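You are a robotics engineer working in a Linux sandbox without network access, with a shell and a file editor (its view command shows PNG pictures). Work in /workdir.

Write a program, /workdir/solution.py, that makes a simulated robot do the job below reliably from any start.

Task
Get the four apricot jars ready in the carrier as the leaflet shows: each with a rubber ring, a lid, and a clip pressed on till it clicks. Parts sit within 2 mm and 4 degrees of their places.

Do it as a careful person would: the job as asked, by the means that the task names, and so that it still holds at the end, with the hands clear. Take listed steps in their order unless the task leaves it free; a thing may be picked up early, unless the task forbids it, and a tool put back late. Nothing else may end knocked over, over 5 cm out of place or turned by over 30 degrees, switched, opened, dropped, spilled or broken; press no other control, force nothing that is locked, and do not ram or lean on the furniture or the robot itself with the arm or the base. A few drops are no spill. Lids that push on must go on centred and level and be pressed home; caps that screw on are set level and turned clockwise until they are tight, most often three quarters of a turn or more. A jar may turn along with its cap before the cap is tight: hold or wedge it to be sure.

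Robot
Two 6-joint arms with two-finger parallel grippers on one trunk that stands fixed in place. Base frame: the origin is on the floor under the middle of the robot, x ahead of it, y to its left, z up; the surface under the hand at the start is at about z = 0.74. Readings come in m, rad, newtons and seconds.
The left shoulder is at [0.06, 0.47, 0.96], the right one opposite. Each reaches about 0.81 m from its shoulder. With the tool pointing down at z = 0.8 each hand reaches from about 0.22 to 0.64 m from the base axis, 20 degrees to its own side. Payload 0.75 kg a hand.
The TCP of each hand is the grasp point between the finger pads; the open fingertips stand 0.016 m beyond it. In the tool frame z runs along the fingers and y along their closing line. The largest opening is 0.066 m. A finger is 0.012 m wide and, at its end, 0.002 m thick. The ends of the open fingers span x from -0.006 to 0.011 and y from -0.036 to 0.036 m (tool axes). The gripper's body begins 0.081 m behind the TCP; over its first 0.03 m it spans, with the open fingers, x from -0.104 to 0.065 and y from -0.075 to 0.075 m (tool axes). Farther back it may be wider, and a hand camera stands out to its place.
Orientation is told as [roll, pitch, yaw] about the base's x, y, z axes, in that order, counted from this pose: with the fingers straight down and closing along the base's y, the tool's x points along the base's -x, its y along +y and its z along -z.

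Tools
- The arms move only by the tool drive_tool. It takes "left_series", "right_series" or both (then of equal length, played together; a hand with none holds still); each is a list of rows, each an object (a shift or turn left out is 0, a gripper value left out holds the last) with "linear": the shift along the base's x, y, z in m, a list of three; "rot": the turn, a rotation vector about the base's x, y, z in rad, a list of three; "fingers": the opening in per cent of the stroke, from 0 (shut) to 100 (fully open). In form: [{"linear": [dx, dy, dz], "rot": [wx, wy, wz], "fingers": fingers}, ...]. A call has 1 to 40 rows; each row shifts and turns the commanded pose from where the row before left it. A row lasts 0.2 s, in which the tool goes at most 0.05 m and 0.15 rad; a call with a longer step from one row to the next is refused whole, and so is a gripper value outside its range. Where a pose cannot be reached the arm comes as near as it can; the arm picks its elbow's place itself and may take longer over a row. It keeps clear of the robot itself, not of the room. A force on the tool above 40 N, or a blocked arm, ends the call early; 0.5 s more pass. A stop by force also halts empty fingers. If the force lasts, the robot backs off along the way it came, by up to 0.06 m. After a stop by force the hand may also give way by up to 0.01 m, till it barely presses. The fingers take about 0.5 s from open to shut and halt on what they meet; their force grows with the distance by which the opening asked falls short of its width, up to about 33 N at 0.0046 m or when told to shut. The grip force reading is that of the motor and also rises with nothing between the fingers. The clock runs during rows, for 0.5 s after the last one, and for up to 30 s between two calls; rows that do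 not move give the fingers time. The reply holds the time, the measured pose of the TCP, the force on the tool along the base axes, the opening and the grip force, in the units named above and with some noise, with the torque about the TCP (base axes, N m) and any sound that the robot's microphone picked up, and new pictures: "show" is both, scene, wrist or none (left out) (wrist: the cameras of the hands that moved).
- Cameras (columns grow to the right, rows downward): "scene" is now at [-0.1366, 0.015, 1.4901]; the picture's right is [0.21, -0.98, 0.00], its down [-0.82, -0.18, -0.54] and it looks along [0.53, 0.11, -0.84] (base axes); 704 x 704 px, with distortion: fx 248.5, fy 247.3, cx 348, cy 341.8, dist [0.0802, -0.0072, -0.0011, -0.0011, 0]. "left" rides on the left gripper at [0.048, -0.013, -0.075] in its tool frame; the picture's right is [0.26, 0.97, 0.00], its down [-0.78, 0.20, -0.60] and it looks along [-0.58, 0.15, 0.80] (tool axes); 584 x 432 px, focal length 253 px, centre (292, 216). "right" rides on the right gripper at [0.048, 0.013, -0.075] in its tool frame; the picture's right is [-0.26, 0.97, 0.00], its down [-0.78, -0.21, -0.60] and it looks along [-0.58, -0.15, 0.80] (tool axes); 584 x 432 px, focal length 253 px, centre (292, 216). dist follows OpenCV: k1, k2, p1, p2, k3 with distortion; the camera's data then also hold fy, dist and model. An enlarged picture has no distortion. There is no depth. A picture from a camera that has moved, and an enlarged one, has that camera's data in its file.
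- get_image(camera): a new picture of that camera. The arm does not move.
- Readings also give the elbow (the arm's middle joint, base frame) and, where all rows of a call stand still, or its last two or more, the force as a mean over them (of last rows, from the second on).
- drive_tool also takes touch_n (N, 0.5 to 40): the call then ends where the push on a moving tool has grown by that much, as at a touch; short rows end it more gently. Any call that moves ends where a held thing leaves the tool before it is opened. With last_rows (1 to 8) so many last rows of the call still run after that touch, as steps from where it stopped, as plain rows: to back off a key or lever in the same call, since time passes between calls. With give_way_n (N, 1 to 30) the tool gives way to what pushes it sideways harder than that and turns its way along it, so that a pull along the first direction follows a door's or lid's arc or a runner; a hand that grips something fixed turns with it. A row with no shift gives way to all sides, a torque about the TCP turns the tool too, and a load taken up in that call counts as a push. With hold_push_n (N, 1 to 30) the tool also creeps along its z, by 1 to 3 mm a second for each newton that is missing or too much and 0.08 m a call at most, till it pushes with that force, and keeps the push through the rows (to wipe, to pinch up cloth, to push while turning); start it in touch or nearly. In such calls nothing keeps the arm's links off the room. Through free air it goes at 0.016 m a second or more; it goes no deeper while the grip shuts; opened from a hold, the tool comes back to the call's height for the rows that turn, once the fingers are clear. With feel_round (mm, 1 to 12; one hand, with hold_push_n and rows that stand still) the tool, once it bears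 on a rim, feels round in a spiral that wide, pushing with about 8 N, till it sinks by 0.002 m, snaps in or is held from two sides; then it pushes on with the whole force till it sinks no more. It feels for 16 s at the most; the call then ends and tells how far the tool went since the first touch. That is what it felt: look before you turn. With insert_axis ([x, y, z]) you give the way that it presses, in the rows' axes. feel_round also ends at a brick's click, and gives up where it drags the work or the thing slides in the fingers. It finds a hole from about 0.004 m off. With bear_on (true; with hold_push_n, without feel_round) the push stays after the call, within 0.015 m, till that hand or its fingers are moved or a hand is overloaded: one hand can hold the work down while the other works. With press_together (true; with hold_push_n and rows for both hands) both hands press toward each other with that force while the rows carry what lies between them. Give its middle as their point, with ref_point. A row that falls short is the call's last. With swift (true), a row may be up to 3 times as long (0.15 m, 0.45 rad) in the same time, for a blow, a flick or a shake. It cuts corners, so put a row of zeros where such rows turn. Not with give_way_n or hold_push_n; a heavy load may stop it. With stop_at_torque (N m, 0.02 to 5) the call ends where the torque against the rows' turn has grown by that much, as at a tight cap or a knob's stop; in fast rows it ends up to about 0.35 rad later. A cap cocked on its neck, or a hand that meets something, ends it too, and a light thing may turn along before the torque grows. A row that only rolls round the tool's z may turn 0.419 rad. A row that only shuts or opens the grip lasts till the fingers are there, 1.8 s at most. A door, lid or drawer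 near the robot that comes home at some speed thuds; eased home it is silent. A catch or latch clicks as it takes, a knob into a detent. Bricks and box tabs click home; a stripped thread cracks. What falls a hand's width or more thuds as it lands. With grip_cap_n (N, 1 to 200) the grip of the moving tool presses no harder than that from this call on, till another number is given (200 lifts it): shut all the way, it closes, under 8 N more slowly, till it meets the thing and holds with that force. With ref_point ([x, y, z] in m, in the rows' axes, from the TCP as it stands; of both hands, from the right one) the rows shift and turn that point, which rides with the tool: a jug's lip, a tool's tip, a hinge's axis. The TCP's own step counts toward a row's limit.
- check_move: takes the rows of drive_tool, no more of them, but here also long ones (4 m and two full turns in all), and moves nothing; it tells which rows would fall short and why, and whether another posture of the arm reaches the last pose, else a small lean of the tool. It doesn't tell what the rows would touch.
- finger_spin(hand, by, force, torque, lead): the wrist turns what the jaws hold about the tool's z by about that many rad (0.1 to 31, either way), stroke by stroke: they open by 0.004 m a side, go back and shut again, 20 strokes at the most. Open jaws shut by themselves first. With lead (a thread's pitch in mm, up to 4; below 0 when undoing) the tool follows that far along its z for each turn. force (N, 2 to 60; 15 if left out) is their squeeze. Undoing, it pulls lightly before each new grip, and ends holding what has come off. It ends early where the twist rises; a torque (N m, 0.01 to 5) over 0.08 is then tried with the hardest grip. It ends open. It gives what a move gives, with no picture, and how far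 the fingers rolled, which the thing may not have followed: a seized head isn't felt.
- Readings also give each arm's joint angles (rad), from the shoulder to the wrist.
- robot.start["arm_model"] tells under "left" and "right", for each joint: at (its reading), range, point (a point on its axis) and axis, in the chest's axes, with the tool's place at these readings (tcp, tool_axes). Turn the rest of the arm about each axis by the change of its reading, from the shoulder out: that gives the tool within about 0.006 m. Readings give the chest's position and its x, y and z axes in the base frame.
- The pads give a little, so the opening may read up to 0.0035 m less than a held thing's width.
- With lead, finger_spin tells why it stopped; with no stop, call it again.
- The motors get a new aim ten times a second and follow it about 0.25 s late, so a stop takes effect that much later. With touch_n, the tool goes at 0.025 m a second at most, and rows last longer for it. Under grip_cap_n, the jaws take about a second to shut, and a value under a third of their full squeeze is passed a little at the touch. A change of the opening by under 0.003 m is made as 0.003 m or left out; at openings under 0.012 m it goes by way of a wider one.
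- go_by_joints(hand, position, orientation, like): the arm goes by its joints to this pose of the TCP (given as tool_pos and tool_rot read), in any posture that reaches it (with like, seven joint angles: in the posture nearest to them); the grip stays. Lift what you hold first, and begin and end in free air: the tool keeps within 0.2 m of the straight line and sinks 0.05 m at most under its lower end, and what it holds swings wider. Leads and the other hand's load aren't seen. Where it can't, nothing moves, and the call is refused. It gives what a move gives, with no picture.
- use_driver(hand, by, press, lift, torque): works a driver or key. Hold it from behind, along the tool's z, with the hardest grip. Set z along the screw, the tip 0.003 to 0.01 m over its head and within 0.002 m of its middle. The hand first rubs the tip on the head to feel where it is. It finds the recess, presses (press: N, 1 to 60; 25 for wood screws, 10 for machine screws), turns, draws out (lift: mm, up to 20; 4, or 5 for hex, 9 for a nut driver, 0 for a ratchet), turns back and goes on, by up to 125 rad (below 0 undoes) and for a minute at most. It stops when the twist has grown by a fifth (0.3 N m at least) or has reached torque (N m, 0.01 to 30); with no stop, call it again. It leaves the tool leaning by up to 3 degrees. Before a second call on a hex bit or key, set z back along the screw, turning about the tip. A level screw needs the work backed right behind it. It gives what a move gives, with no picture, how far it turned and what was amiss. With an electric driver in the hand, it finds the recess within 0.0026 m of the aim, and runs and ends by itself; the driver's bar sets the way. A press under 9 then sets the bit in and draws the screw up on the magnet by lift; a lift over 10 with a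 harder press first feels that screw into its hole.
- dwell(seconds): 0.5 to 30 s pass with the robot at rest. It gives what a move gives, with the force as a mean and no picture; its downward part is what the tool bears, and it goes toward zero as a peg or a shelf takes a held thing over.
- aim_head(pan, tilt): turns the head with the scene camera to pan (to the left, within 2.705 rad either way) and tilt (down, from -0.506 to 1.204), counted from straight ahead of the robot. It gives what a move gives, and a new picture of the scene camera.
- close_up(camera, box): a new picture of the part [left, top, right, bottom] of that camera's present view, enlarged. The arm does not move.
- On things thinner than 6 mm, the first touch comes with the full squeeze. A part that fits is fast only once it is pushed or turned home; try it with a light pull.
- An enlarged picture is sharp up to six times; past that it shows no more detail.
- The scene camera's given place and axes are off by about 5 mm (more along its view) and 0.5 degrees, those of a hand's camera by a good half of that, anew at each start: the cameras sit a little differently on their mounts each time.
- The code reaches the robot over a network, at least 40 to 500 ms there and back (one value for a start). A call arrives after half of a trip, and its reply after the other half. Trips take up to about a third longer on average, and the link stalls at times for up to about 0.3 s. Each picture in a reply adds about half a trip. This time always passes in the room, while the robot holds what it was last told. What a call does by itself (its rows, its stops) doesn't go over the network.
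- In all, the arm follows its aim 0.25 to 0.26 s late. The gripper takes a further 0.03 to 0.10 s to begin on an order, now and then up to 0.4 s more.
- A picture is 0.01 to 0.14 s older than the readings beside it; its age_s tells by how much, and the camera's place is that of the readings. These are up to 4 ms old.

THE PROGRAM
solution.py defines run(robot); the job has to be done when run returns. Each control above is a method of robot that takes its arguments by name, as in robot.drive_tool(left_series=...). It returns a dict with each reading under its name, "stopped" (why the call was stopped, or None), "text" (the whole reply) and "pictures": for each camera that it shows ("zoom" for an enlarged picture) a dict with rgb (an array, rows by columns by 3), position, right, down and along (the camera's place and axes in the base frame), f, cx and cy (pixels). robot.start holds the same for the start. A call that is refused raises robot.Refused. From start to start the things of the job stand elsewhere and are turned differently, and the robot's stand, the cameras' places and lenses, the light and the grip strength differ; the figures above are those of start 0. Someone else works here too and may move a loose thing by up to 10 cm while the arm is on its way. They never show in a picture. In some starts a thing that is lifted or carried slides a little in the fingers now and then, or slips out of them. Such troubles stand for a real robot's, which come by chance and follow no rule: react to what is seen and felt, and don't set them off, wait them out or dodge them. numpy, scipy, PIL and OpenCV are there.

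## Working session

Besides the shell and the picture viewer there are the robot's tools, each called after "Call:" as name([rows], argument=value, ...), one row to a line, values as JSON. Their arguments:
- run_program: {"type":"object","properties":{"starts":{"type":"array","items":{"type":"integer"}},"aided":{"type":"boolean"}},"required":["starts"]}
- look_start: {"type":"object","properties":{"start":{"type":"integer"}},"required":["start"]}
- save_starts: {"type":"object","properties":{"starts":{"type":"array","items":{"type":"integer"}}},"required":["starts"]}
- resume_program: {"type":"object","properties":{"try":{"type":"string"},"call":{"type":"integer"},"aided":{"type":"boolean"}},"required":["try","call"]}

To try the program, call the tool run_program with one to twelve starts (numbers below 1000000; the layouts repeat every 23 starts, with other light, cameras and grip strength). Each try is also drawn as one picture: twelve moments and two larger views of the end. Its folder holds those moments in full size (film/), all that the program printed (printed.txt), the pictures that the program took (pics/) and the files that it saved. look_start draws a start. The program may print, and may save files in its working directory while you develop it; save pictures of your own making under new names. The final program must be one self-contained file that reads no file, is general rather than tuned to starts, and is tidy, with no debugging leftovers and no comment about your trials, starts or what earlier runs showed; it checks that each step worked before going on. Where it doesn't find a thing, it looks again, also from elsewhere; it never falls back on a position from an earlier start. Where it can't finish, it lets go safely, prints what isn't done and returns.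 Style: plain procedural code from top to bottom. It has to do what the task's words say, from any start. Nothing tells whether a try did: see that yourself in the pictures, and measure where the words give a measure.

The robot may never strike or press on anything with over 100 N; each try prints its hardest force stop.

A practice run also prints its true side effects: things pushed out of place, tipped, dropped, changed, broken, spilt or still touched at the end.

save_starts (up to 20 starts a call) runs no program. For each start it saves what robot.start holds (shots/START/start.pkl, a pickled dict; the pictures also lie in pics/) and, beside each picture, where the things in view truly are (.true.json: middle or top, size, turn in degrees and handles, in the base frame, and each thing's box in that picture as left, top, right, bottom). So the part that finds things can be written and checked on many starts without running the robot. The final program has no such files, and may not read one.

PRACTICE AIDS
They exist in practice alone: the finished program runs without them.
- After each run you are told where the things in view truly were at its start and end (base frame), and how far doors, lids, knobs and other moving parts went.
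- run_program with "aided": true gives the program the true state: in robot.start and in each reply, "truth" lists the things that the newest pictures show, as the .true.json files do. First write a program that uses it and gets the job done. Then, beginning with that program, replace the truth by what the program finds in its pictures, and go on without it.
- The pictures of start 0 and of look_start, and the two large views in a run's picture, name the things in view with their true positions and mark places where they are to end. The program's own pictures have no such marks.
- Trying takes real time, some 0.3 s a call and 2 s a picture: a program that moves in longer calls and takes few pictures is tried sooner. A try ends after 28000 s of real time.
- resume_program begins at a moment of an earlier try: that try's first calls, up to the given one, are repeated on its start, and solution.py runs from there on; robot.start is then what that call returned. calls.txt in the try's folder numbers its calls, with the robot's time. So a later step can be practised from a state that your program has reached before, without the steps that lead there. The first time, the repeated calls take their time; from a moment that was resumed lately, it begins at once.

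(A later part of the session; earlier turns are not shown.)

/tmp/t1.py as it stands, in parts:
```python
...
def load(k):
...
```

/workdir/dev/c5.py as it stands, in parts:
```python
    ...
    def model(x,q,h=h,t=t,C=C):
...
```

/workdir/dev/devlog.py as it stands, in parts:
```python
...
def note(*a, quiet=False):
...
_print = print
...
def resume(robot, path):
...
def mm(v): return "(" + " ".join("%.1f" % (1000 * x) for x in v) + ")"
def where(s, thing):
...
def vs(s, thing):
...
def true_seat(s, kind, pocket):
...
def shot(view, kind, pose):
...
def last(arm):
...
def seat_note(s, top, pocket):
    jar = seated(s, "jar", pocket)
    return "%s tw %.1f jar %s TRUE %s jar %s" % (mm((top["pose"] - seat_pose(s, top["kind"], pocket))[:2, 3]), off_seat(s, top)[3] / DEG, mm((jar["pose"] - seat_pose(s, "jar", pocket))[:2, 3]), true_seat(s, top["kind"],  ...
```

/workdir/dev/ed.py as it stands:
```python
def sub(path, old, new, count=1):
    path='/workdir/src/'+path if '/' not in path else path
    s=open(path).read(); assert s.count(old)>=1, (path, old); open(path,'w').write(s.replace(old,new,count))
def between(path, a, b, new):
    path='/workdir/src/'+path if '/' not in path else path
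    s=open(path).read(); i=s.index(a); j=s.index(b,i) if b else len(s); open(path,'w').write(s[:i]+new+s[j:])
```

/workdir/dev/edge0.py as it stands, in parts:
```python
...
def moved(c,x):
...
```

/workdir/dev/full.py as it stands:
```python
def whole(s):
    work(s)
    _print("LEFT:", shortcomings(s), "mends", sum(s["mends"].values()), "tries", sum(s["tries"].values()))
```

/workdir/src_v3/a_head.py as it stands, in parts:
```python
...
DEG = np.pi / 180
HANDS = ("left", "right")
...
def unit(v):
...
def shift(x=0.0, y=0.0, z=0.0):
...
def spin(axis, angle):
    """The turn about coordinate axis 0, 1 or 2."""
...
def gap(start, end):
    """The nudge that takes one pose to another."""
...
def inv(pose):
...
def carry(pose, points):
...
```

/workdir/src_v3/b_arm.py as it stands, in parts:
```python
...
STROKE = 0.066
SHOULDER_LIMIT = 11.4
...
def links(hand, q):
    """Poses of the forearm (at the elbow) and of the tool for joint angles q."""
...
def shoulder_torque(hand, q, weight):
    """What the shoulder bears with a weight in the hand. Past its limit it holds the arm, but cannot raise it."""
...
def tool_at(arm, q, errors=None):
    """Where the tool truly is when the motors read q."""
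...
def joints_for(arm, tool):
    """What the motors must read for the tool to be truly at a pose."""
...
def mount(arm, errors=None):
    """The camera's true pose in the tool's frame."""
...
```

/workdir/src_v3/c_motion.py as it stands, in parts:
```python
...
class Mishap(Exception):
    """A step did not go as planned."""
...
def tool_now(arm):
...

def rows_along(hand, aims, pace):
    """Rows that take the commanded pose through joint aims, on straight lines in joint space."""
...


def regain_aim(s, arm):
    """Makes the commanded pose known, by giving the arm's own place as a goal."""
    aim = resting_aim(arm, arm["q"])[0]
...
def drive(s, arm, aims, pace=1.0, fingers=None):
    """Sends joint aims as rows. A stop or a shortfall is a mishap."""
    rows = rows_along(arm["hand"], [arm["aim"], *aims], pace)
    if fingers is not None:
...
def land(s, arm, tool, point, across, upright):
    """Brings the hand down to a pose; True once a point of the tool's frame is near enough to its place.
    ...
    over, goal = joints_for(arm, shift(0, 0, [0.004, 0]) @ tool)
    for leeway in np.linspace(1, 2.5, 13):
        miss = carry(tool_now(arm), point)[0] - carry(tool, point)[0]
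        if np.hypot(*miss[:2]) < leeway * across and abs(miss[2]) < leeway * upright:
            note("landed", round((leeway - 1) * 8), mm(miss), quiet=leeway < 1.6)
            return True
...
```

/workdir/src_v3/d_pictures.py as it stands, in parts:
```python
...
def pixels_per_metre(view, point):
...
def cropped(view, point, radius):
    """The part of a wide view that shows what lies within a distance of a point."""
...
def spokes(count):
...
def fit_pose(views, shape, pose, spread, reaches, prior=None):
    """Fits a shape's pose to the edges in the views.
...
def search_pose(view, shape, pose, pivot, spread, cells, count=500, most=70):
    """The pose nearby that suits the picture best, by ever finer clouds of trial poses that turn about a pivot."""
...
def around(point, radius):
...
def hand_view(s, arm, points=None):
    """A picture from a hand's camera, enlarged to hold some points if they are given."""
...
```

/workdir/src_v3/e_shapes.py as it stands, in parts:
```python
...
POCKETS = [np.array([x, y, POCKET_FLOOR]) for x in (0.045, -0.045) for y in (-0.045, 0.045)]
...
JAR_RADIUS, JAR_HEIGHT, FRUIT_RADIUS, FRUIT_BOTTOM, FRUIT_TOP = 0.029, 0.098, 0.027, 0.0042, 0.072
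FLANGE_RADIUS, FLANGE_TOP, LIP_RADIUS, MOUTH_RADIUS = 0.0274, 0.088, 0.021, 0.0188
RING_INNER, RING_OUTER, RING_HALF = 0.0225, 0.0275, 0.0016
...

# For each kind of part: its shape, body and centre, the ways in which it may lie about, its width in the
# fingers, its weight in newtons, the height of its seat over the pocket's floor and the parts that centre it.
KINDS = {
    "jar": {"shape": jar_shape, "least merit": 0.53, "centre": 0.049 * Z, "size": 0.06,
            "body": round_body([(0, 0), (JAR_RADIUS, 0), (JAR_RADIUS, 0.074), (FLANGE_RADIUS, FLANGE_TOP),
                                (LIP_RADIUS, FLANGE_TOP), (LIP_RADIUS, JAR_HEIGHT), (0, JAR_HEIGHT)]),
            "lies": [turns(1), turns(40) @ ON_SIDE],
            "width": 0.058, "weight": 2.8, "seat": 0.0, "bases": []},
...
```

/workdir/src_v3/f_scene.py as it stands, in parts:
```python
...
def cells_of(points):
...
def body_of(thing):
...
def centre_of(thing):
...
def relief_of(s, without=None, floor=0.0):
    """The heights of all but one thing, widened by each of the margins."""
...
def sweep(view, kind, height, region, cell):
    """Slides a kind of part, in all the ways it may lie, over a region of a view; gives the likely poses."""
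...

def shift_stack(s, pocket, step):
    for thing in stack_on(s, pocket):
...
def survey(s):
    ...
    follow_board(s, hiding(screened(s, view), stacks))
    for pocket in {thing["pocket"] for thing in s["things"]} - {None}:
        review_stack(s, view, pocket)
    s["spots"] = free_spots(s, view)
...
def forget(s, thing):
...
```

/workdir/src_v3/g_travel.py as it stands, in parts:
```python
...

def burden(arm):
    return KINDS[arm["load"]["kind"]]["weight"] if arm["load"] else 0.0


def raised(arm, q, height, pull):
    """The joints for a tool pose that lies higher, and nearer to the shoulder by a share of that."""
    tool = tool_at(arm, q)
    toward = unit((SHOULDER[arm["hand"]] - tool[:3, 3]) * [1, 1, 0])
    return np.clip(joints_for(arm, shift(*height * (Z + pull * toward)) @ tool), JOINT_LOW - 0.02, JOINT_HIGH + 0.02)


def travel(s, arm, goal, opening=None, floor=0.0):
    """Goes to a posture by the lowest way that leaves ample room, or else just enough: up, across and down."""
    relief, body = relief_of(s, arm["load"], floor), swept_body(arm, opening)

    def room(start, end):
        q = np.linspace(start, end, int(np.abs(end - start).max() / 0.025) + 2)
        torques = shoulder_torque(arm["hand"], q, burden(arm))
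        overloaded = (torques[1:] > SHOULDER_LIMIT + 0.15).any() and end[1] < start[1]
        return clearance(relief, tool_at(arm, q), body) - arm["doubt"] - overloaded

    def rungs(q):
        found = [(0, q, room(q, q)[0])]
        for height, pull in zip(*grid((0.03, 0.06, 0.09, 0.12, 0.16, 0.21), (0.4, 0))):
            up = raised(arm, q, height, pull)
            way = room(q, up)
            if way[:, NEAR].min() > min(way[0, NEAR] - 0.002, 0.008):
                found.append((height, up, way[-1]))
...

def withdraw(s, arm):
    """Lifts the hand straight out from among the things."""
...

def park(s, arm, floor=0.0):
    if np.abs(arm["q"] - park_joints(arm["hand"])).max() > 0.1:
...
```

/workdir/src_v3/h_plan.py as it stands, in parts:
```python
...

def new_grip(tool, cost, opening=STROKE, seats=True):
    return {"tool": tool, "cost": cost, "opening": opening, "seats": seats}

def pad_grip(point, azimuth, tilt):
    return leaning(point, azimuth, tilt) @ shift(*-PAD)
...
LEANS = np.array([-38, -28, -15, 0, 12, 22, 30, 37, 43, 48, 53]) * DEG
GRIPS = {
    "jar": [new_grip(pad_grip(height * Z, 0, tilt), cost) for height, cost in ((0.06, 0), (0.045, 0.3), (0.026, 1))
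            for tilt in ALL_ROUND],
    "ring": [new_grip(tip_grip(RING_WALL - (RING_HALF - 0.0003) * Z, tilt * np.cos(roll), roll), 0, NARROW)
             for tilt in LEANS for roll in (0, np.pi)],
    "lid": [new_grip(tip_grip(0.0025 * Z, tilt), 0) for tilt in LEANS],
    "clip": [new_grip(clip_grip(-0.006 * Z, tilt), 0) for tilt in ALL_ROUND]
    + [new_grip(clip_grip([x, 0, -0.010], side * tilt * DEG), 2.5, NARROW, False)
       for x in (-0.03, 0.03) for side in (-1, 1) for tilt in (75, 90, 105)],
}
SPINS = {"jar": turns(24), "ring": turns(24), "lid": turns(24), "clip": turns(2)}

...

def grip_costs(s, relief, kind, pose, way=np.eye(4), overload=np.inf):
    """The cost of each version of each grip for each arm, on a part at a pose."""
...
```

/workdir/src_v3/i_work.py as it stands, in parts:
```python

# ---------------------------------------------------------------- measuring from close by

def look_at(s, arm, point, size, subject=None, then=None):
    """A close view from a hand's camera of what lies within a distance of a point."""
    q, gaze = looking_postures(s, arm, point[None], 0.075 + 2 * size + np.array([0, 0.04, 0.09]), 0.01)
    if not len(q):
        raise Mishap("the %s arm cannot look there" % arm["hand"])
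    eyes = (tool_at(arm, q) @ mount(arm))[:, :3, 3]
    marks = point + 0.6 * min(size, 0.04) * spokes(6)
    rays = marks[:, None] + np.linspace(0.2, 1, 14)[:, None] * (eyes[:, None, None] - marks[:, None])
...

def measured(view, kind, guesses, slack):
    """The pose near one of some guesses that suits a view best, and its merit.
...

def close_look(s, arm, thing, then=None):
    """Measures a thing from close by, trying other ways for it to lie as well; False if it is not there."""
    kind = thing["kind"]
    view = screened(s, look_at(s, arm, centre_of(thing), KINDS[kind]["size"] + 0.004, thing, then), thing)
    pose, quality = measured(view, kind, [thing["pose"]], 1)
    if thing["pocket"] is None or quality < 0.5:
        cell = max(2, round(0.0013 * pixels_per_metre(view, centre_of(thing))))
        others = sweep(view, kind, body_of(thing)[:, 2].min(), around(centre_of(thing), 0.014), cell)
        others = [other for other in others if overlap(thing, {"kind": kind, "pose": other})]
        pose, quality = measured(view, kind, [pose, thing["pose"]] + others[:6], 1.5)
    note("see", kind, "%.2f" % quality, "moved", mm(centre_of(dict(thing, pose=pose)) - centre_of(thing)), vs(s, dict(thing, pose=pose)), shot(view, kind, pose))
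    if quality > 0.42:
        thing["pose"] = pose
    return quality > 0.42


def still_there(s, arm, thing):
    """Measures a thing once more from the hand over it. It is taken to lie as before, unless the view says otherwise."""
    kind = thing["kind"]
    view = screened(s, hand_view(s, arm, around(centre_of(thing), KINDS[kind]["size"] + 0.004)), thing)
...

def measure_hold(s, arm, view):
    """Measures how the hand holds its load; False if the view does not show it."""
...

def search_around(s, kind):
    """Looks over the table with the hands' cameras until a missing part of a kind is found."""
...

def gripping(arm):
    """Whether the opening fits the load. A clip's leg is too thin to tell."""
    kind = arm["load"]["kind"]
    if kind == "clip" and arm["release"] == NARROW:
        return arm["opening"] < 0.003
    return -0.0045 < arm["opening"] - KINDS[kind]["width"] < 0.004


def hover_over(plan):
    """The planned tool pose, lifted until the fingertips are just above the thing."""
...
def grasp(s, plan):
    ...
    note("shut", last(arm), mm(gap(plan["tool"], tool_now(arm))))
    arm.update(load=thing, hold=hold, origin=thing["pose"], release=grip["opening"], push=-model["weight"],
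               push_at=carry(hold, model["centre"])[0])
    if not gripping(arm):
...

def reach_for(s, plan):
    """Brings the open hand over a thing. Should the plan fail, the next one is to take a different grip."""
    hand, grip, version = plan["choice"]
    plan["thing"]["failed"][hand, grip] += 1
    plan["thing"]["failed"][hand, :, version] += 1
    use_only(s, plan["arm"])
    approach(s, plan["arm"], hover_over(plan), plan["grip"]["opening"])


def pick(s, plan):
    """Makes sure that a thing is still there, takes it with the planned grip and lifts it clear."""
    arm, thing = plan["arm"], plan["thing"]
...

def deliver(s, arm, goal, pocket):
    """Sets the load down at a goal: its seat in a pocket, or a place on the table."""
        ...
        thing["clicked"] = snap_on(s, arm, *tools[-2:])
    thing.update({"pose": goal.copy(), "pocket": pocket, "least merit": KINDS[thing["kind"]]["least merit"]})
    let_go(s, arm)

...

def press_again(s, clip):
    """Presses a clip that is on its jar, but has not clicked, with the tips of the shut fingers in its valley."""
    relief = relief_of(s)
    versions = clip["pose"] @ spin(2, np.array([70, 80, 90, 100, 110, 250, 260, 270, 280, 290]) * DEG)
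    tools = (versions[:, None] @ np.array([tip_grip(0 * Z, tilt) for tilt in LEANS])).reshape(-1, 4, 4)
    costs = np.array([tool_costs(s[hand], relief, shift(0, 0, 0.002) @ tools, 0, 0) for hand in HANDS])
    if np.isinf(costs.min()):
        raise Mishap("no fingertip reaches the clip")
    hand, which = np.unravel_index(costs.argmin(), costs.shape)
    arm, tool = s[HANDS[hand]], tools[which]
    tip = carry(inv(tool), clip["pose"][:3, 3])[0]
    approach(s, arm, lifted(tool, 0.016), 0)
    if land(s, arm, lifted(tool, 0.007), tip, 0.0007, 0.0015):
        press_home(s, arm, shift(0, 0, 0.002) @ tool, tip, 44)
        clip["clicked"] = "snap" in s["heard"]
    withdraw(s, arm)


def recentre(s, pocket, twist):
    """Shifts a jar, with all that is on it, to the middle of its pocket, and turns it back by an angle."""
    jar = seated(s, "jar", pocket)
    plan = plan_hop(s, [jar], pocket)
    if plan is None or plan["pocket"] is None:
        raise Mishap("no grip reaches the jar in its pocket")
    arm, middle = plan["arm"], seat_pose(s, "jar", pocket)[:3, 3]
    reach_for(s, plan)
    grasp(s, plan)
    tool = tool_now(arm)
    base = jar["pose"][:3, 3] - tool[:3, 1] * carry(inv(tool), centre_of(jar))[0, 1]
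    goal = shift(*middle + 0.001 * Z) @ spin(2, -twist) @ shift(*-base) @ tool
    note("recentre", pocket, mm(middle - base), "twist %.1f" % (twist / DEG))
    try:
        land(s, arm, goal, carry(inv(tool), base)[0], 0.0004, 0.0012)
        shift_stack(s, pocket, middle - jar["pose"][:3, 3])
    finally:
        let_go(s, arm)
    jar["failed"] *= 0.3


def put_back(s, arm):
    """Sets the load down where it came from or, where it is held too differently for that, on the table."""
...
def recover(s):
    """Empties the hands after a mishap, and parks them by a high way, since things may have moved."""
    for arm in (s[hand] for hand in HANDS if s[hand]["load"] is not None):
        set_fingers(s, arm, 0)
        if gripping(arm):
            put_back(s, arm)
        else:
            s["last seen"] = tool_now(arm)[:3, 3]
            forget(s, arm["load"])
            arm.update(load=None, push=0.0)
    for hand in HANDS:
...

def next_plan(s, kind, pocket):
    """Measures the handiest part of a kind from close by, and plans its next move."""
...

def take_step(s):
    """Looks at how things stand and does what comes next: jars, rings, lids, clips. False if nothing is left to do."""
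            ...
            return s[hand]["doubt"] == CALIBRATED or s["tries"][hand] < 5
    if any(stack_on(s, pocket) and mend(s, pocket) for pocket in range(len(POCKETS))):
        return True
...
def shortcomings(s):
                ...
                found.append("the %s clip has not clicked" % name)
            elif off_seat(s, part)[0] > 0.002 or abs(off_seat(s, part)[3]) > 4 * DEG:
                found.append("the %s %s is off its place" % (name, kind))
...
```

```bash
cd /workdir; cat > /tmp/e1.py <<'E'
exec(open('/workdir/dev/ed.py').read())
between('c_motion.py','def rows_along','def regain_aim','''def burden(arm):
    return KINDS[arm["load"]["kind"]]["weight"] if arm["load"] else 0.0


def rows_along(arm, aims, pace):
    """Rows that take the commanded pose through joint aims, on straight lines in joint space.

    A shoulder that is near its limit is only raised slowly.
    """
    rows = []
    for start, end in zip(aims, aims[1:]):
        strained = shoulder_torque(arm["hand"], np.array([start, end]), burden(arm)).max() > SHOULDER_LIMIT - 1
        speed = min(pace, 0.33) if strained and end[1] < start[1] else pace
        count = max(1, int(np.ceil(np.abs(end - start).max() / (0.16 * speed))))
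        while True:
            poses = links(arm["hand"], np.linspace(start, end, count + 1))[1]
            steps = np.array([gap(a, b) for a, b in zip(poses, poses[1:])])
            over = max(np.linalg.norm(steps[:, :3], axis=1).max() / (0.045 * speed),
                       np.linalg.norm(steps[:, 3:], axis=1).max() / (0.145 * min(1, 1.5 * speed)))
            if over <= 1:
                break
            count = int(np.ceil(count * over))
        rows += [{"linear": step[:3].tolist(), "rot": step[3:].tolist()} for step in steps]
    return rows


''')
sub('c_motion.py','rows_along(arm["hand"], [arm','rows_along(arm, [arm')
sub('c_motion.py','''    for leeway in np.linspace(1, 2.5, 13):''','''    for leeway in np.r_[np.linspace(1, 2.5, 12), 3.5, 5]:''')
sub('c_motion.py','round((leeway - 1) * 8)','"%.1f" % leeway')
between('g_travel.py','def burden','def raised','')
sub('g_travel.py','''    relief, body = relief_of(s, arm["load"], floor), swept_body(arm, opening)
''','''    relief, body = relief_of(s, arm["load"], floor), swept_body(arm, opening)
    if parked(arm):
        regain_aim(s, arm)
''')
between('g_travel.py','def park(','        withdraw(s, arm)','''def parked(arm):
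    return np.abs(arm["q"] - park_joints(arm["hand"])).max() < 0.1


def park(s, arm, floor=0.0):
    if not parked(arm):
''')
sub('c_motion.py','"""Makes the commanded pose known, by giving the arm\'s own place as a goal."""','"""Makes the commanded pose known, by giving the arm\'s own place as a goal. Sums of rows drift over time."""')

# grips carry their widths
between('h_plan.py','def new_grip','def pad_grip','''def new_grip(tool, width, cost=0.0, seats=True):
    return {"tool": tool, "width": width, "opening": STROKE if width > NARROW else NARROW, "cost": cost, "seats": seats}


''')
between('h_plan.py','GRIPS = {','SPINS =','''GRIPS = {
    "jar": [new_grip(pad_grip(height * Z, 0, tilt), 2 * JAR_RADIUS, cost)
            for height, cost in ((0.06, 0), (0.045, 0.3), (0.026, 1)) for tilt in ALL_ROUND],
    "ring": [new_grip(tip_grip(RING_WALL - (RING_HALF - 0.0003) * Z, tilt * np.cos(roll), roll), RING_OUTER - RING_INNER)
             for tilt in LEANS for roll in (0, np.pi)],
    "lid": [new_grip(tip_grip(0.0025 * Z, tilt), 0.053) for tilt in LEANS],
    "clip": [new_grip(clip_grip(-0.006 * Z, tilt), 0.061) for tilt in ALL_ROUND]
    + [new_grip(clip_grip([x, 0, -0.010], side * tilt * DEG), 0, 2.5, False)
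       for x in (-0.03, 0.03) for side in (-1, 1) for tilt in (75, 90, 105)],
}
''')
for w in ('0.058','0.005','0.053','0.061'): sub('e_shapes.py','"width": %s, '%w,'')
sub('e_shapes.py','''the ways in which it may lie about, its width in the
# fingers, its weight in newtons, the height''','''the ways in which it may lie about, its weight in
# newtons, the height''')
sub('h_plan.py','''def grip_costs(''','''def easiest(s, tools, opening, weight=0.0, costs=0.0):
    """The arm and the tool pose, out of many, against which the least speaks."""
    relief = relief_of(s)
    costs = costs + np.array([tool_costs(s[hand], relief, tools, opening, weight, HAUL_COST) for hand in HANDS])
    if np.isinf(costs.min()):
        raise Mishap("neither hand reaches there")
    hand, which = np.unravel_index(costs.argmin(), costs.shape)
    return s[HANDS[hand]], tools[which]


def grip_costs(''')
open('/workdir/src/h_plan.py','a').write('''

def plan_pinch(s, jar, part):
    """A grip on a jar's flange that pushes a ring or a lid, which is just as wide, flush with it."""
    offset = (centre_of(part) - centre_of(jar)) * [1, 1, 0]
    pinches = np.array([tip_grip((FLANGE_TOP - 0.006) * Z, tilt) for tilt in LEANS])
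    tools = (shift(*jar["pose"][:3, 3] + offset / 2) @ SPINS["jar"][:, None] @ pinches).reshape(-1, 4, 4)
    left_over = np.abs(np.cross(tools[:, :3, 1], offset)[:, 2])
    arm, tool = easiest(s, tools, STROKE, KINDS["jar"]["weight"], left_over / 0.0004)
    return {"thing": jar, "arm": arm, "tool": tool, "grip": new_grip(inv(jar["pose"]) @ tool, 2 * FLANGE_RADIUS)}
''')

# looking again, measuring the hold
between('i_work.py','def look_at','def measured','''def look_at(s, arm, point, size, subject=None, then=None, elsewhere=False):
    """A close view from a hand's camera of what lies within a distance of a point."""
    q, gaze = looking_postures(s, arm, point[None], 0.075 + 2 * size + np.array([0, 0.04, 0.09]), 0.01)
    if not len(q):
        raise Mishap("the %s arm cannot look there" % arm["hand"])
    eyes = (tool_at(arm, q) @ mount(arm))[:, :3, 3]
    marks = point + 0.6 * min(size, 0.04) * spokes(6)
    rays = marks[:, None] + np.linspace(0.2, 1, 14)[:, None] * (eyes[:, None, None] - marks[:, None])
    blocked = (rays[..., 2] < relief_of(s, subject)[cells_of(rays)][..., 0]).any(2).mean(1)
    costs = (posture_costs(q) + 8 * blocked + 25 * (gaze[:, 2] + 0.87) ** 2 + 10 * np.linalg.norm(eyes - point, axis=1)
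             + 0.15 * np.abs(q - (arm["q"] if then is None else then)).sum(1))
    if elsewhere:
        costs += 10 * (gaze @ unit(point - (tool_now(arm) @ mount(arm))[:3, 3]) > np.cos(25 * DEG))
    travel(s, arm, q[costs.argmin()], STROKE)
    return hand_view(s, arm, around(point, size + 0.012))


''')
between('i_work.py','def close_look','def still_there','''def close_look(s, arm, thing, then=None):
    """Measures a thing from close by, trying other ways for it to lie as well; False if two views do not show it."""
    kind, centre = thing["kind"], centre_of(thing)
    for elsewhere in (False, True):
        view = screened(s, look_at(s, arm, centre, KINDS[kind]["size"] + 0.004, thing, then, elsewhere), thing)
        pose, quality = measured(view, kind, [thing["pose"]], 1)
        if thing["pocket"] is None or quality < KINDS[kind]["least merit"]:
            cell = max(2, round(0.0013 * pixels_per_metre(view, centre)))
            others = sweep(view, kind, body_of(thing)[:, 2].min(), around(centre, 0.014), cell)
            others = [other for other in others if overlap(thing, {"kind": kind, "pose": other})]
            pose, quality = measured(view, kind, [pose, thing["pose"]] + others[:6], 1.5)
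        note("see", kind, "%.2f" % quality, "moved", mm(centre_of(dict(thing, pose=pose)) - centre), vs(s, dict(thing, pose=pose)), shot(view, kind, pose))
        if quality > 0.45:
            thing["pose"] = pose
            return True
    return False


''')
between('i_work.py','def measure_hold','def search_around','''def fit_held(view, kind, hold):
    """The hold that suits a view best, if the part has only moved between the pads as its kind does in a firm grip."""
    model, (search, give) = KINDS[kind], np.array(GIVES[kind]) / 1000
    view, pivot = dict(view, pose=inv(view["tool"]) @ view["pose"]), carry(inv(hold), PAD)[0]
    centre, start = carry(hold, model["centre"])[0], hold @ shift(*pivot)
    view, cell = cropped(view, centre, model["size"] + 0.014), max(2, round(0.0013 * pixels_per_metre(view, centre)))

    def shape(eye):
        return model["shape"](eye + pivot) - np.r_[pivot, np.zeros(8)]

    found = search_pose(view, shape, start, PAD, search, sorted({cell, (cell + 1) // 2, 2, 1})[::-1])
    return fit_pose([view], shape, found, give, (3, 2, 2, 1.5, 1.5), start)[0] @ shift(*-pivot)


def measure_hold(s, arm, view):
    """Measures how the hand holds its load, which may have slid; False if the view does not show it."""
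    kind, guess = arm["load"]["kind"], view["tool"] @ arm["hold"]
    kept = view["tool"] @ fit_held(view, kind, arm["hold"])
    slid = max((refined(view, kind, guess, slack) for slack in (0.7, 2, 4)), key=lambda pose: merit(view, kind, pose))
    pose = slid if merit(view, kind, slid) > merit(view, kind, kept) + 0.13 else kept
    note("hold", kind, "%.2f/%.2f" % (merit(view, kind, kept), merit(view, kind, slid)), mm(gap(arm["hold"], inv(view["tool"]) @ pose)), vs(s, dict(arm["load"], pose=pose)), shot(view, kind, pose))
    if merit(view, kind, pose) < 0.33:
        return False
    arm["hold"], arm["load"]["pose"] = inv(view["tool"]) @ pose, pose
    return True


def seat_offset(s, view, kind, pocket):
    """How far a close view shows the part that is to bear a new one from where it is known to be."""
    base = seated(s, KINDS[kind]["bases"][-1], pocket)
    pose, _, share, hits = fit_seated(screened(s, view, base), base["kind"], base["pose"])
    note("base", base["kind"], "%.2f" % share, hits, mm(pose[:3, 3] - base["pose"][:3, 3]), vs(s, dict(base, pose=pose)), shot(view, "base " + base["kind"], pose))
    if kind == "clip" and hits >= 20 and share < 0.55 - 0.08 * s["tries"][kind, pocket]:
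        raise Mishap("the lid is not seen under the clip")
    return (pose - base["pose"])[:3, 3] * (hits >= 30 and share > 0.45)


''')
sub('i_work.py','''# ---------------------------------------------------------------- measuring from close by
''','''# ---------------------------------------------------------------- measuring from close by

# How far a held part may be from its planned hold, along and about the tool's axes (in mm and mrad): for the
# search, and for the fit, where the edges weigh more than they are worth. A ring swings about its pinched wall.
STIFF_SEARCH = (1.5, 0.8, 1.5, 10, 20, 10)
GIVES = {"jar": (STIFF_SEARCH, (0.5, 0.3, 0.3, 3, 6, 3)), "ring": ((1, 1, 1, 80, 80, 80), (0.3, 0.3, 0.1, 100, 100, 100)),
         "lid": (STIFF_SEARCH, (3, 1, 3, 20, 40, 20)), "clip": (STIFF_SEARCH, (3, 1, 3, 20, 40, 20))}

''')
between('i_work.py','def gripping','def hover_over','''def gripping(arm):
    """Whether the opening fits the load. A clip's leg is too thin to tell."""
    return -0.0045 < arm["opening"] - arm["grip"]["width"] < 0.004


''')
sub('i_work.py','release=grip["opening"], push=-model["weight"],\n               push_at=','grip=grip, goal=plan["goal"],\n               push=-model["weight"], push_at=')
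s=open('/workdir/src/i_work.py').read().replace('arm["release"]','arm["grip"]["opening"]'); open('/workdir/src/i_work.py','w').write(s)
sub('h_plan.py','return {"thing": jar, "arm": arm, "tool": tool, "grip": new_grip(inv(jar["pose"]) @ tool, 2 * FLANGE_RADIUS)}','return {"thing": jar, "arm": arm, "grip": new_grip(inv(jar["pose"]) @ tool, 2 * FLANGE_RADIUS), "tool": tool,\n            "goal": jar["pose"], "choice": None}')
between('i_work.py','def reach_for','def pick','''def reach_for(s, plan):
    """Brings the open hand over a thing. Should the plan fail, the next one is to take a different grip."""
    if plan["choice"]:
        hand, grip, version = plan["choice"]
        plan["thing"]["failed"][hand, grip] += 1
        plan["thing"]["failed"][hand, :, version] += 1
    use_only(s, plan["arm"])
    approach(s, plan["arm"], hover_over(plan), plan["grip"]["opening"])


''')
between('i_work.py','def press_again','def put_back','''def press_again(s, clip):
    """Presses a clip that is on its jar, but has not clicked, with the tips of the shut fingers in its valley."""
    versions = clip["pose"] @ spin(2, np.array([70, 80, 90, 100, 110, 250, 260, 270, 280, 290]) * DEG)
    tools = versions[:, None] @ np.array([tip_grip(0.002 * Z, tilt) for tilt in LEANS])
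    arm, tool = easiest(s, tools.reshape(-1, 4, 4), 0)
    tip = carry(inv(tool), clip["pose"][:3, 3] + 0.002 * Z)[0]
    approach(s, arm, lifted(tool, 0.014), 0)
    if land(s, arm, lifted(tool, 0.005), tip, 0.0007, 0.0015):
        press_home(s, arm, tool, tip, 44)
        clip["clicked"] = "snap" in s["heard"]
    withdraw(s, arm)


def recentre(s, pocket, top, twist=0.0):
    """Shifts a jar, with all that is on it, to the middle of its pocket, and turns it back by an angle.

    If a ring or a lid is on top, the grip also pushes that to the middle of the jar. Gives the arm that did it.
    """
    jar = seated(s, "jar", pocket)
    plan = plan_pinch(s, jar, top) if top["kind"] in ("ring", "lid") else plan_hop(s, [jar], pocket)
    if plan is None:
        raise Mishap("no grip reaches the jar in its pocket")
    arm, middle = plan["arm"], seat_pose(s, "jar", pocket)[:3, 3]
    reach_for(s, plan)
    grasp(s, plan)
    tool = tool_now(arm)
    base = jar["pose"][:3, 3] - tool[:3, 1] * carry(inv(tool), centre_of(jar))[0, 1]
    goal = shift(*middle + 0.001 * Z) @ spin(2, -twist) @ shift(*-base) @ tool
    note("recentre", top["kind"], pocket, mm(middle - base), "twist %.1f" % (twist / DEG), arm["hand"], "tilt %.0f" % (np.arccos(-tool[2, 2]) / DEG), "closing", np.round(tool[:2, 1], 2), "offset", mm((centre_of(top) - centre_of(jar))[:2]), last(arm))
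    try:
        land(s, arm, goal, carry(inv(tool), base)[0], 0.0004, 0.0012)
        shift_stack(s, pocket, middle - jar["pose"][:3, 3])
    finally:
        let_go(s, arm)
    jar["failed"] *= 0.3
    return arm


''')
between('i_work.py','''            s["last seen"] = tool_now(arm)[:3, 3]''','''            arm.update(load=None, push=0.0)''','''            s["last seen"], arm["load"]["pose"] = tool_now(arm)[:3, 3], arm["goal"]
            if np.hypot(*(s["last seen"] - centre_of(arm["load"]))[:2]) > 0.05:
                forget(s, arm["load"])
''')
sub('i_work.py','"""Empties the hands after a mishap, and parks them by a high way, since things may have moved."""','''"""Empties the hands after a mishap, and parks them by a high way, since things may have moved.

    A part that was lost over its goal is first looked for there.
    """''')
between('i_work.py','def next_plan','def take_step','''def next_part(s, kind, pocket):
    """The handiest loose part of a kind, measured from close by. One that lies over the pocket comes first."""
    if not loose_parts(s, kind):
        s["mirages"] = []
        s["tries"][kind, pocket] += MOST_TRIES // 4
        search_around(s, kind)
    loose = loose_parts(s, kind)
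    if not loose:
        raise Mishap("no %s is found" % kind)
    loose = [thing for thing in loose if over_pocket(s, thing, pocket)] or loose
    plan = plan_hop(s, loose, pocket)
    thing = plan["thing"] if plan else loose[s["tries"][kind, pocket] % len(loose)]
    arm = plan["arm"] if plan else nearer_arm(s, thing)
    use_only(s, arm)
    s["last seen"] = centre_of(thing)
    if not close_look(s, arm, thing, plan and joints_for(arm, plan["tool"])):
        forget(s, thing)
        s["mirages"].append(thing)
        raise Mishap("the %s is not where it seemed to be" % kind)
    return thing


def off_seat(s, thing, pocket):
    """How far a part is from its seat sideways and in height, how much it tilts, and how much a clip is turned."""
    miss = inv(seat_pose(s, thing["kind"], pocket)) @ thing["pose"]
    twist = np.arctan(miss[1, 0] / miss[0, 0]) if thing["kind"] == "clip" else 0.0
    return np.hypot(*miss[:2, 3]), abs(miss[2, 3]), np.arccos(np.clip(miss[2, 2], -1, 1)), twist


def sits(s, thing, pocket):
    return (np.array(off_seat(s, thing, pocket)[:3]) < [0.005, 0.003, 4.5 * DEG]).all()


def lies_askew(s, thing, pocket):
    """Whether a ring or a lid is so near its seat that a pinch can bring it there."""
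    return thing["kind"] in ("ring", "lid") and (np.array(off_seat(s, thing, pocket)[:3]) < [0.01, 0.013, 25 * DEG]).all()


def inspect(s, arm, thing):
    """Makes sure from close by that a part sits on its seat."""
    kind = thing["kind"]
    if not (close_look(s, arm, thing) or thing["clicked"]):
        forget(s, thing)
        raise Mishap("the %s is not where it was put" % kind)
    note("inspect", kind, mm(off_seat(s, thing, thing["pocket"])[:2]), "%.1f" % (off_seat(s, thing, thing["pocket"])[2] / DEG), "TRUE", true_seat(s, kind, thing["pocket"]))
    if not (thing["clicked"] or sits(s, thing, thing["pocket"])):
        thing["pocket"] = None
        raise Mishap("the %s does not sit right" % kind)


def bring(s, kind, pocket):
    """Brings a part of a kind to its seat in a pocket, or to a place on the table on the way there."""
    thing = next_part(s, kind, pocket)
    if kind != "clip" and sits(s, thing, pocket):
        return put_on_record(thing, thing["pose"], pocket)
    if lies_askew(s, thing, pocket) and s["tries"][kind, pocket] % 4:
        arm = recentre(s, pocket, thing)
        put_on_record(thing, seat_pose(s, kind, pocket), pocket)
    else:
        plan = plan_hop(s, [thing], pocket)
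        if plan is None:
            raise Mishap("no grip reaches the " + kind)
        arm = plan["arm"]
        note("PLAN", kind, pocket, where(s, thing), arm["hand"], *plan["choice"][1:], "tilt %.0f cost %.1f" % (np.arccos(-plan["tool"][2, 2]) / DEG, plan["cost"]), "seat" if plan["pocket"] is not None else where(s, dict(thing, pose=plan["goal"])))
        pick(s, plan)
        deliver(s, arm, plan["goal"], plan["pocket"])
        thing["failed"] *= 0
    if thing["pocket"] is not None and not thing["clicked"]:
        inspect(s, arm, thing)


def mend(s, pocket):
    """Sets right what the last survey showed to be amiss in a pocket; False if there is nothing.

    The limits are tight at first, and widen with each try, so that a part is not moved to and fro for ever.
    """
    jar, top = stack_on(s, pocket)[0], stack_on(s, pocket)[-1]
    kind, (across, _, _, twist) = top["kind"], off_seat(s, top, pocket)
    mends = s["mends"][kind, pocket]
    allowed = 0.0013 + 0.0001 * mends + (0.0004 if kind in ("jar", "ring") else 0)
    astray = max(across, np.hypot(*(top["pose"] - seat_pose(s, "jar", pocket))[:2, 3]) - 0.0003) * (kind == "lid")
    if mends >= MOST_TRIES:
        return False
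    s["mends"][kind, pocket] += 1
    if top["merit"] <= top["least merit"]:
        inspect(s, nearer_arm(s, top), top)
        top["least merit"] = min(KINDS[kind]["least merit"], 0.85 * top["merit"])
    elif kind == "clip" and not top["clicked"] and across < 0.0018 and mends % 3 < 2:
        press_again(s, top)
    elif kind == "clip" and not top["clicked"]:
        top["pocket"] = None
        bring(s, kind, pocket)
    elif max(astray, off_seat(s, jar, pocket)[0] * (kind != "lid")) > allowed or abs(twist) > (2.2 + 0.2 * mends) * DEG:
        recentre(s, pocket, top, twist)
    else:
        s["mends"][kind, pocket] = mends
        return False
    return True


''')
sub('i_work.py','    thing.update({"pose": goal.copy(), "pocket": pocket, "least merit": KINDS[thing["kind"]]["least merit"]})\n','    put_on_record(thing, goal.copy(), pocket)\n')
sub('i_work.py','def deliver(','''def put_on_record(thing, pose, pocket):
    thing.update({"pose": pose, "pocket": pocket, "least merit": KINDS[thing["kind"]]["least merit"]})


def deliver(''')
sub('i_work.py','if any(stack_on(s, pocket) and mend(s, pocket) for pocket in range(len(POCKETS))):','if any(mend(s, pocket) for pocket in open_stacks(s)):')
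sub('i_work.py','elif off_seat(s, part)[0] > 0.002 or abs(off_seat(s, part)[3]) > 4 * DEG:','elif off_seat(s, part, pocket)[0] > 0.002 or abs(off_seat(s, part, pocket)[3]) > 4 * DEG:')
sub('f_scene.py','''    for pocket in {thing["pocket"] for thing in s["things"]} - {None}:
''','''    for pocket in open_stacks(s):
''')
sub('f_scene.py','def shift_stack(','''def over_pocket(s, thing, pocket):
    return np.hypot(*(centre_of(thing) - seat_pose(s, "jar", pocket)[:3, 3])[:2]) < 0.04


def open_stacks(s):
    """The pockets that hold a jar, and on which no loose part lies."""
    return [pocket for pocket in range(len(POCKETS)) if stack_on(s, pocket)
            and not any(thing["pocket"] is None and over_pocket(s, thing, pocket) for thing in s["things"])]


def shift_stack(''')
sub('/workdir/dev/devlog.py','off_seat(s, top)[3]','off_seat(s, top, pocket)[3]')
E
python3 /tmp/e1.py && bash dev/mk.sh full.py y1.py && cat src/[a-z]_*.py > /tmp/f.py && python3 dev/names.py /tmp/f.py x; ls runs/036_start42/state_* | tr '\n' ' ' | sed 's/runs.036_start42.//g'; echo; ls runs/036_start35/state_* | tr '\n' ' ' | sed 's/runs.036_start35.//g'; W=150 bash dev/nt.sh 036_start35 325 400
```

```text
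shadows z in shift
shadows y in shift
shadows x in shift
shadows x in jacobian
shadows roll in leaning
shadows tilt in leaning
shadows x in take_readings
undefined note in land
undefined mm in land
undefined last in land
shadows height in point_at
shadows height in circle_edge
shadows side in match_edges
shadows side in stitched_view
shadows x in stitched_view
shadows height in round_body
unused local eye in carrier_shape
unused local eye in leaflet_shape
shadows side in clip_edges
shadows y in clip_body
shadows z in finger_corners
shadows x in finger_corners
shadows y in finger_corners
shadows side in finger_corners
shadows z in prism
shadows y in prism
shadows x in prism
shadows z in hand_body
shadows x in hand_body
shadows y in hand_body
shadows side in hand_body
shadows height in plan_view
shadows y in search_level
shadows x in search_level
shadows side in sweep
shadows y in sweep
shadows height in sweep
shadows x in sweep
undefined note in discover
undefined where in discover
undefined note in followed
undefined mm in followed
undefined note in follow_board
undefined mm in follow_board
undefined note in review_stack
undefined seat_note in review_stack
undefined fresh in review_stack
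shadows y in free_spots
shadows x in free_spots
undefined note in survey
undefined where in survey
shadows height in raised
shadows height in travel
shadows height in lifted
undefined note in haul
undefined mm in haul
undefined last in haul
shadows side in park_joints
shadows roll in looking_postures
shadows tilt in looking_postures
undefined note in calibrate
shadows side in calibrate
shadows y in calibrate
shadows cost in new_grip
shadows tilt in pad_grip
shadows roll in tip_grip
shadows tilt in tip_grip
shadows side in clip_grip
shadows tilt in clip_grip
shadows height in ring_over
shadows tilt in plan_pinch
undefined shot in close_look
undefined vs in close_look
undefined note in close_look
undefined mm in close_look
undefined shot in still_there
undefined vs in still_there
undefined note in still_there
undefined mm in still_there
undefined shot in measure_hold
undefined vs in measure_hold
undefined note in measure_hold
undefined mm in measure_hold
undefined shot in seat_offset
undefined vs in seat_offset
undefined note in seat_offset
undefined mm in seat_offset
shadows y in search_around
shadows x in search_around
undefined note in grasp
undefined mm in grasp
undefined last in grasp
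unused local s in way_down
shadows cost in line_up
undefined note in deliver
undefined mm in deliver
undefined last in deliver
undefined note in press_home
undefined mm in press_home
undefined last in press_home
unused local None in press_home
shadows height in press_home
shadows tilt in press_again
undefined note in recentre
undefined mm in recentre
undefined last in recentre
shadows cost in put_back
undefined note in inspect
undefined mm in inspect
undefined true_seat in inspect
undefined note in bring
undefined where in bring
undefined note in work
undefined snapshot in work
unused ['run']
state_1010.pkl state_103.pkl state_1036.pkl state_1061.pkl state_1092.pkl state_1115.pkl state_1134.pkl state_1172.pkl state_1189.pkl state_133.pkl state_162.pkl state_187.pkl state_213.pkl state_262.pkl state_288.pkl state_319.pkl state_349.pkl state_377.pkl state_403.pkl state_41.pkl state_433.pkl state_467.pkl state_489.pkl state_525.pkl state_532.pkl state_565.pkl state_604.pkl state_610.pkl state_616.pkl state_645.pkl state_706.pkl state_73.pkl state_731.pkl state_792.pkl state_852.pkl state_880.pkl state_9.pkl state_916.pkl state_932.pkl state_960.pkl state_980.pkl 
state_108.pkl state_141.pkl state_166.pkl state_204.pkl state_236.pkl state_259.pkl state_291.pkl state_317.pkl state_361.pkl state_377.pkl state_398.pkl state_416.pkl state_43.pkl state_442.pkl state_464.pkl state_471.pkl state_477.pkl state_483.pkl state_489.pkl state_495.pkl state_501.pkl state_507.pkl state_513.pkl state_519.pkl state_525.pkl state_531.pkl state_537.pkl state_543.pkl state_546.pkl state_552.pkl state_580.pkl state_613.pkl state_643.pkl state_673.pkl state_708.pkl state_743.pkl state_747.pkl state_76.pkl state_778.pkl state_798.pkl state_816.pkl state_852.pkl state_9.pkl [326] hover ring 0.67/0.69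 moved (-0.5 -0.3 0.1) err (-0.0 0.3 -1.0) tilt 0/0 
[334] hold ring 0.62 (-0.7 1.1 2.3 -22.5 6.5 9.1) err (1.0 -0.4 -2.7) tilt 6/8 
[334] base jar 0.61 107 (-0.1 -0.3 -0.1) err (-0.3 -0.4 -0.2) tilt 0/0 
[341] landed 6 (1.4 -0.4 3.4)
[348] landed 6 (0.7 -0.8 2.9)
[355] landed 6 (0.3 -0.1 -0.1)
[360] see ring 0.64 moved (-1.6 -1.2 5.1) err (0.2 -0.4 -0.3) tilt 11/12 
[360] inspect ring (2.0 5.1) 10.8 TRUE (-2.0 -1.0 5.4) tilt 12 yaw 14
[360] PRINT Setback: the ring does not sit right
[364] SEAT jar 1 0.61 (1.7 -0.6) tw 0.0 jar (1.7 -0.6) TRUE (-0.0 0.0 0.0) tilt 0 yaw 159 jar (-0.0 0.0 0.0)
[370] recentre 1 (-1.7 0.7 -0.0) twist 0.0
[381] SEAT jar 1 0.67 (-2.2 1.0) tw 0.0 jar (-2.2 1.0) TRUE (-1.0 1.0 0.0) tilt 0 yaw 159 jar (-1.0 1.0 0.0)
[389] recentre 1 (1.5 -1.1 0.0) twist 0.0
[395] landed 5 (-0.1 0.5 -0.8)
```

```bash
cd /workdir; cat > /tmp/e2.py <<'E'
exec(open('/workdir/dev/ed.py').read())
sub('h_plan.py','''    offset = (centre_of(part) - centre_of(jar)) * [1, 1, 0]
''','''    offset = (carry(part["pose"], 0.012 * Z)[0] - centre_of(jar)) * [1, 1, 0]
''')
sub('h_plan.py','offset / 2) @ SPINS','offset / 3) @ SPINS')
E
python3 /tmp/e2.py; cat > dev/r1.py <<'E'
def experiment(robot):
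    global MOST_STEPS
    best = []
    for run, n, steps in CASES:
        L = pickle.load(open("/workdir/runs/%s/log.pkl" % run, "rb"))
        d = [d for d in L if d["n"] <= n and "time_s" in d][-1]
        best.append((abs(d["time_s"] - robot.start.get("time_s", -99)), run, n, steps))
    _, run, n, MOST_STEPS = min(best); _print(min(best))
    whole(resume(robot, "/workdir/runs/%s/state_%d.pkl" % (run, n)))
E
echo 'CASES = [("036_start35", 361, 6), ("036_start42", 604, 5)]' > dev/cases.py; bash dev/mk.sh full.py cases.py r1.py; sed -n '361,362p' runs/036_start35/calls.txt | cut -c1-150;  sed -n '604,605p' runs/036_start42/calls.txt | cut -c1-150; python3 dev/calls.py 036_start35 360 362 | cut -c1-100
```

```text
361 785.1 s drive_tool
362 785.3 s close_up
604 1437.4 s drive_tool
605 1437.9 s close_up
360 close_up left
361 l 20  pos [0.262 0.531 1.085] q [ 0.29  -0.594  2.032  0.003  1.541 -0.005] aim-q [-766 1216 -81
362 close_up scene
```

```bash
cd /workdir; ls; cat dev/mk.sh; cat dev/cases.py; cat dev/r1.py; wc -l src/*.py
```

```text
dev
pics
runs
shots
solution.py
src
src_v1
src_v2
src_v3
start0
#!/bin/bash
cd /workdir; cat src/[a-z]_*.py dev/devlog.py "${@/#/dev/}" > solution.py; python3 -m py_compile solution.py && rm -rf __pycache__
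CASES = [("036_start35", 361, 6), ("036_start42", 604, 5)]
def experiment(robot):
    global MOST_STEPS
    best = []
    for run, n, steps in CASES:
        L = pickle.load(open("/workdir/runs/%s/log.pkl" % run, "rb"))
        d = [d for d in L if d["n"] <= n and "time_s" in d][-1]
        best.append((abs(d["time_s"] - robot.start.get("time_s", -99)), run, n, steps))
    _, run, n, MOST_STEPS = min(best); _print(min(best))
    whole(resume(robot, "/workdir/runs/%s/state_%d.pkl" % (run, n)))
    86 src/a_head.py
    92 src/b_arm.py
   160 src/c_motion.py
   302 src/d_pictures.py
   199 src/e_shapes.py
   344 src/f_scene.py
   194 src/g_travel.py
   159 src/h_plan.py
   546 src/i_work.py
  2082 total
```

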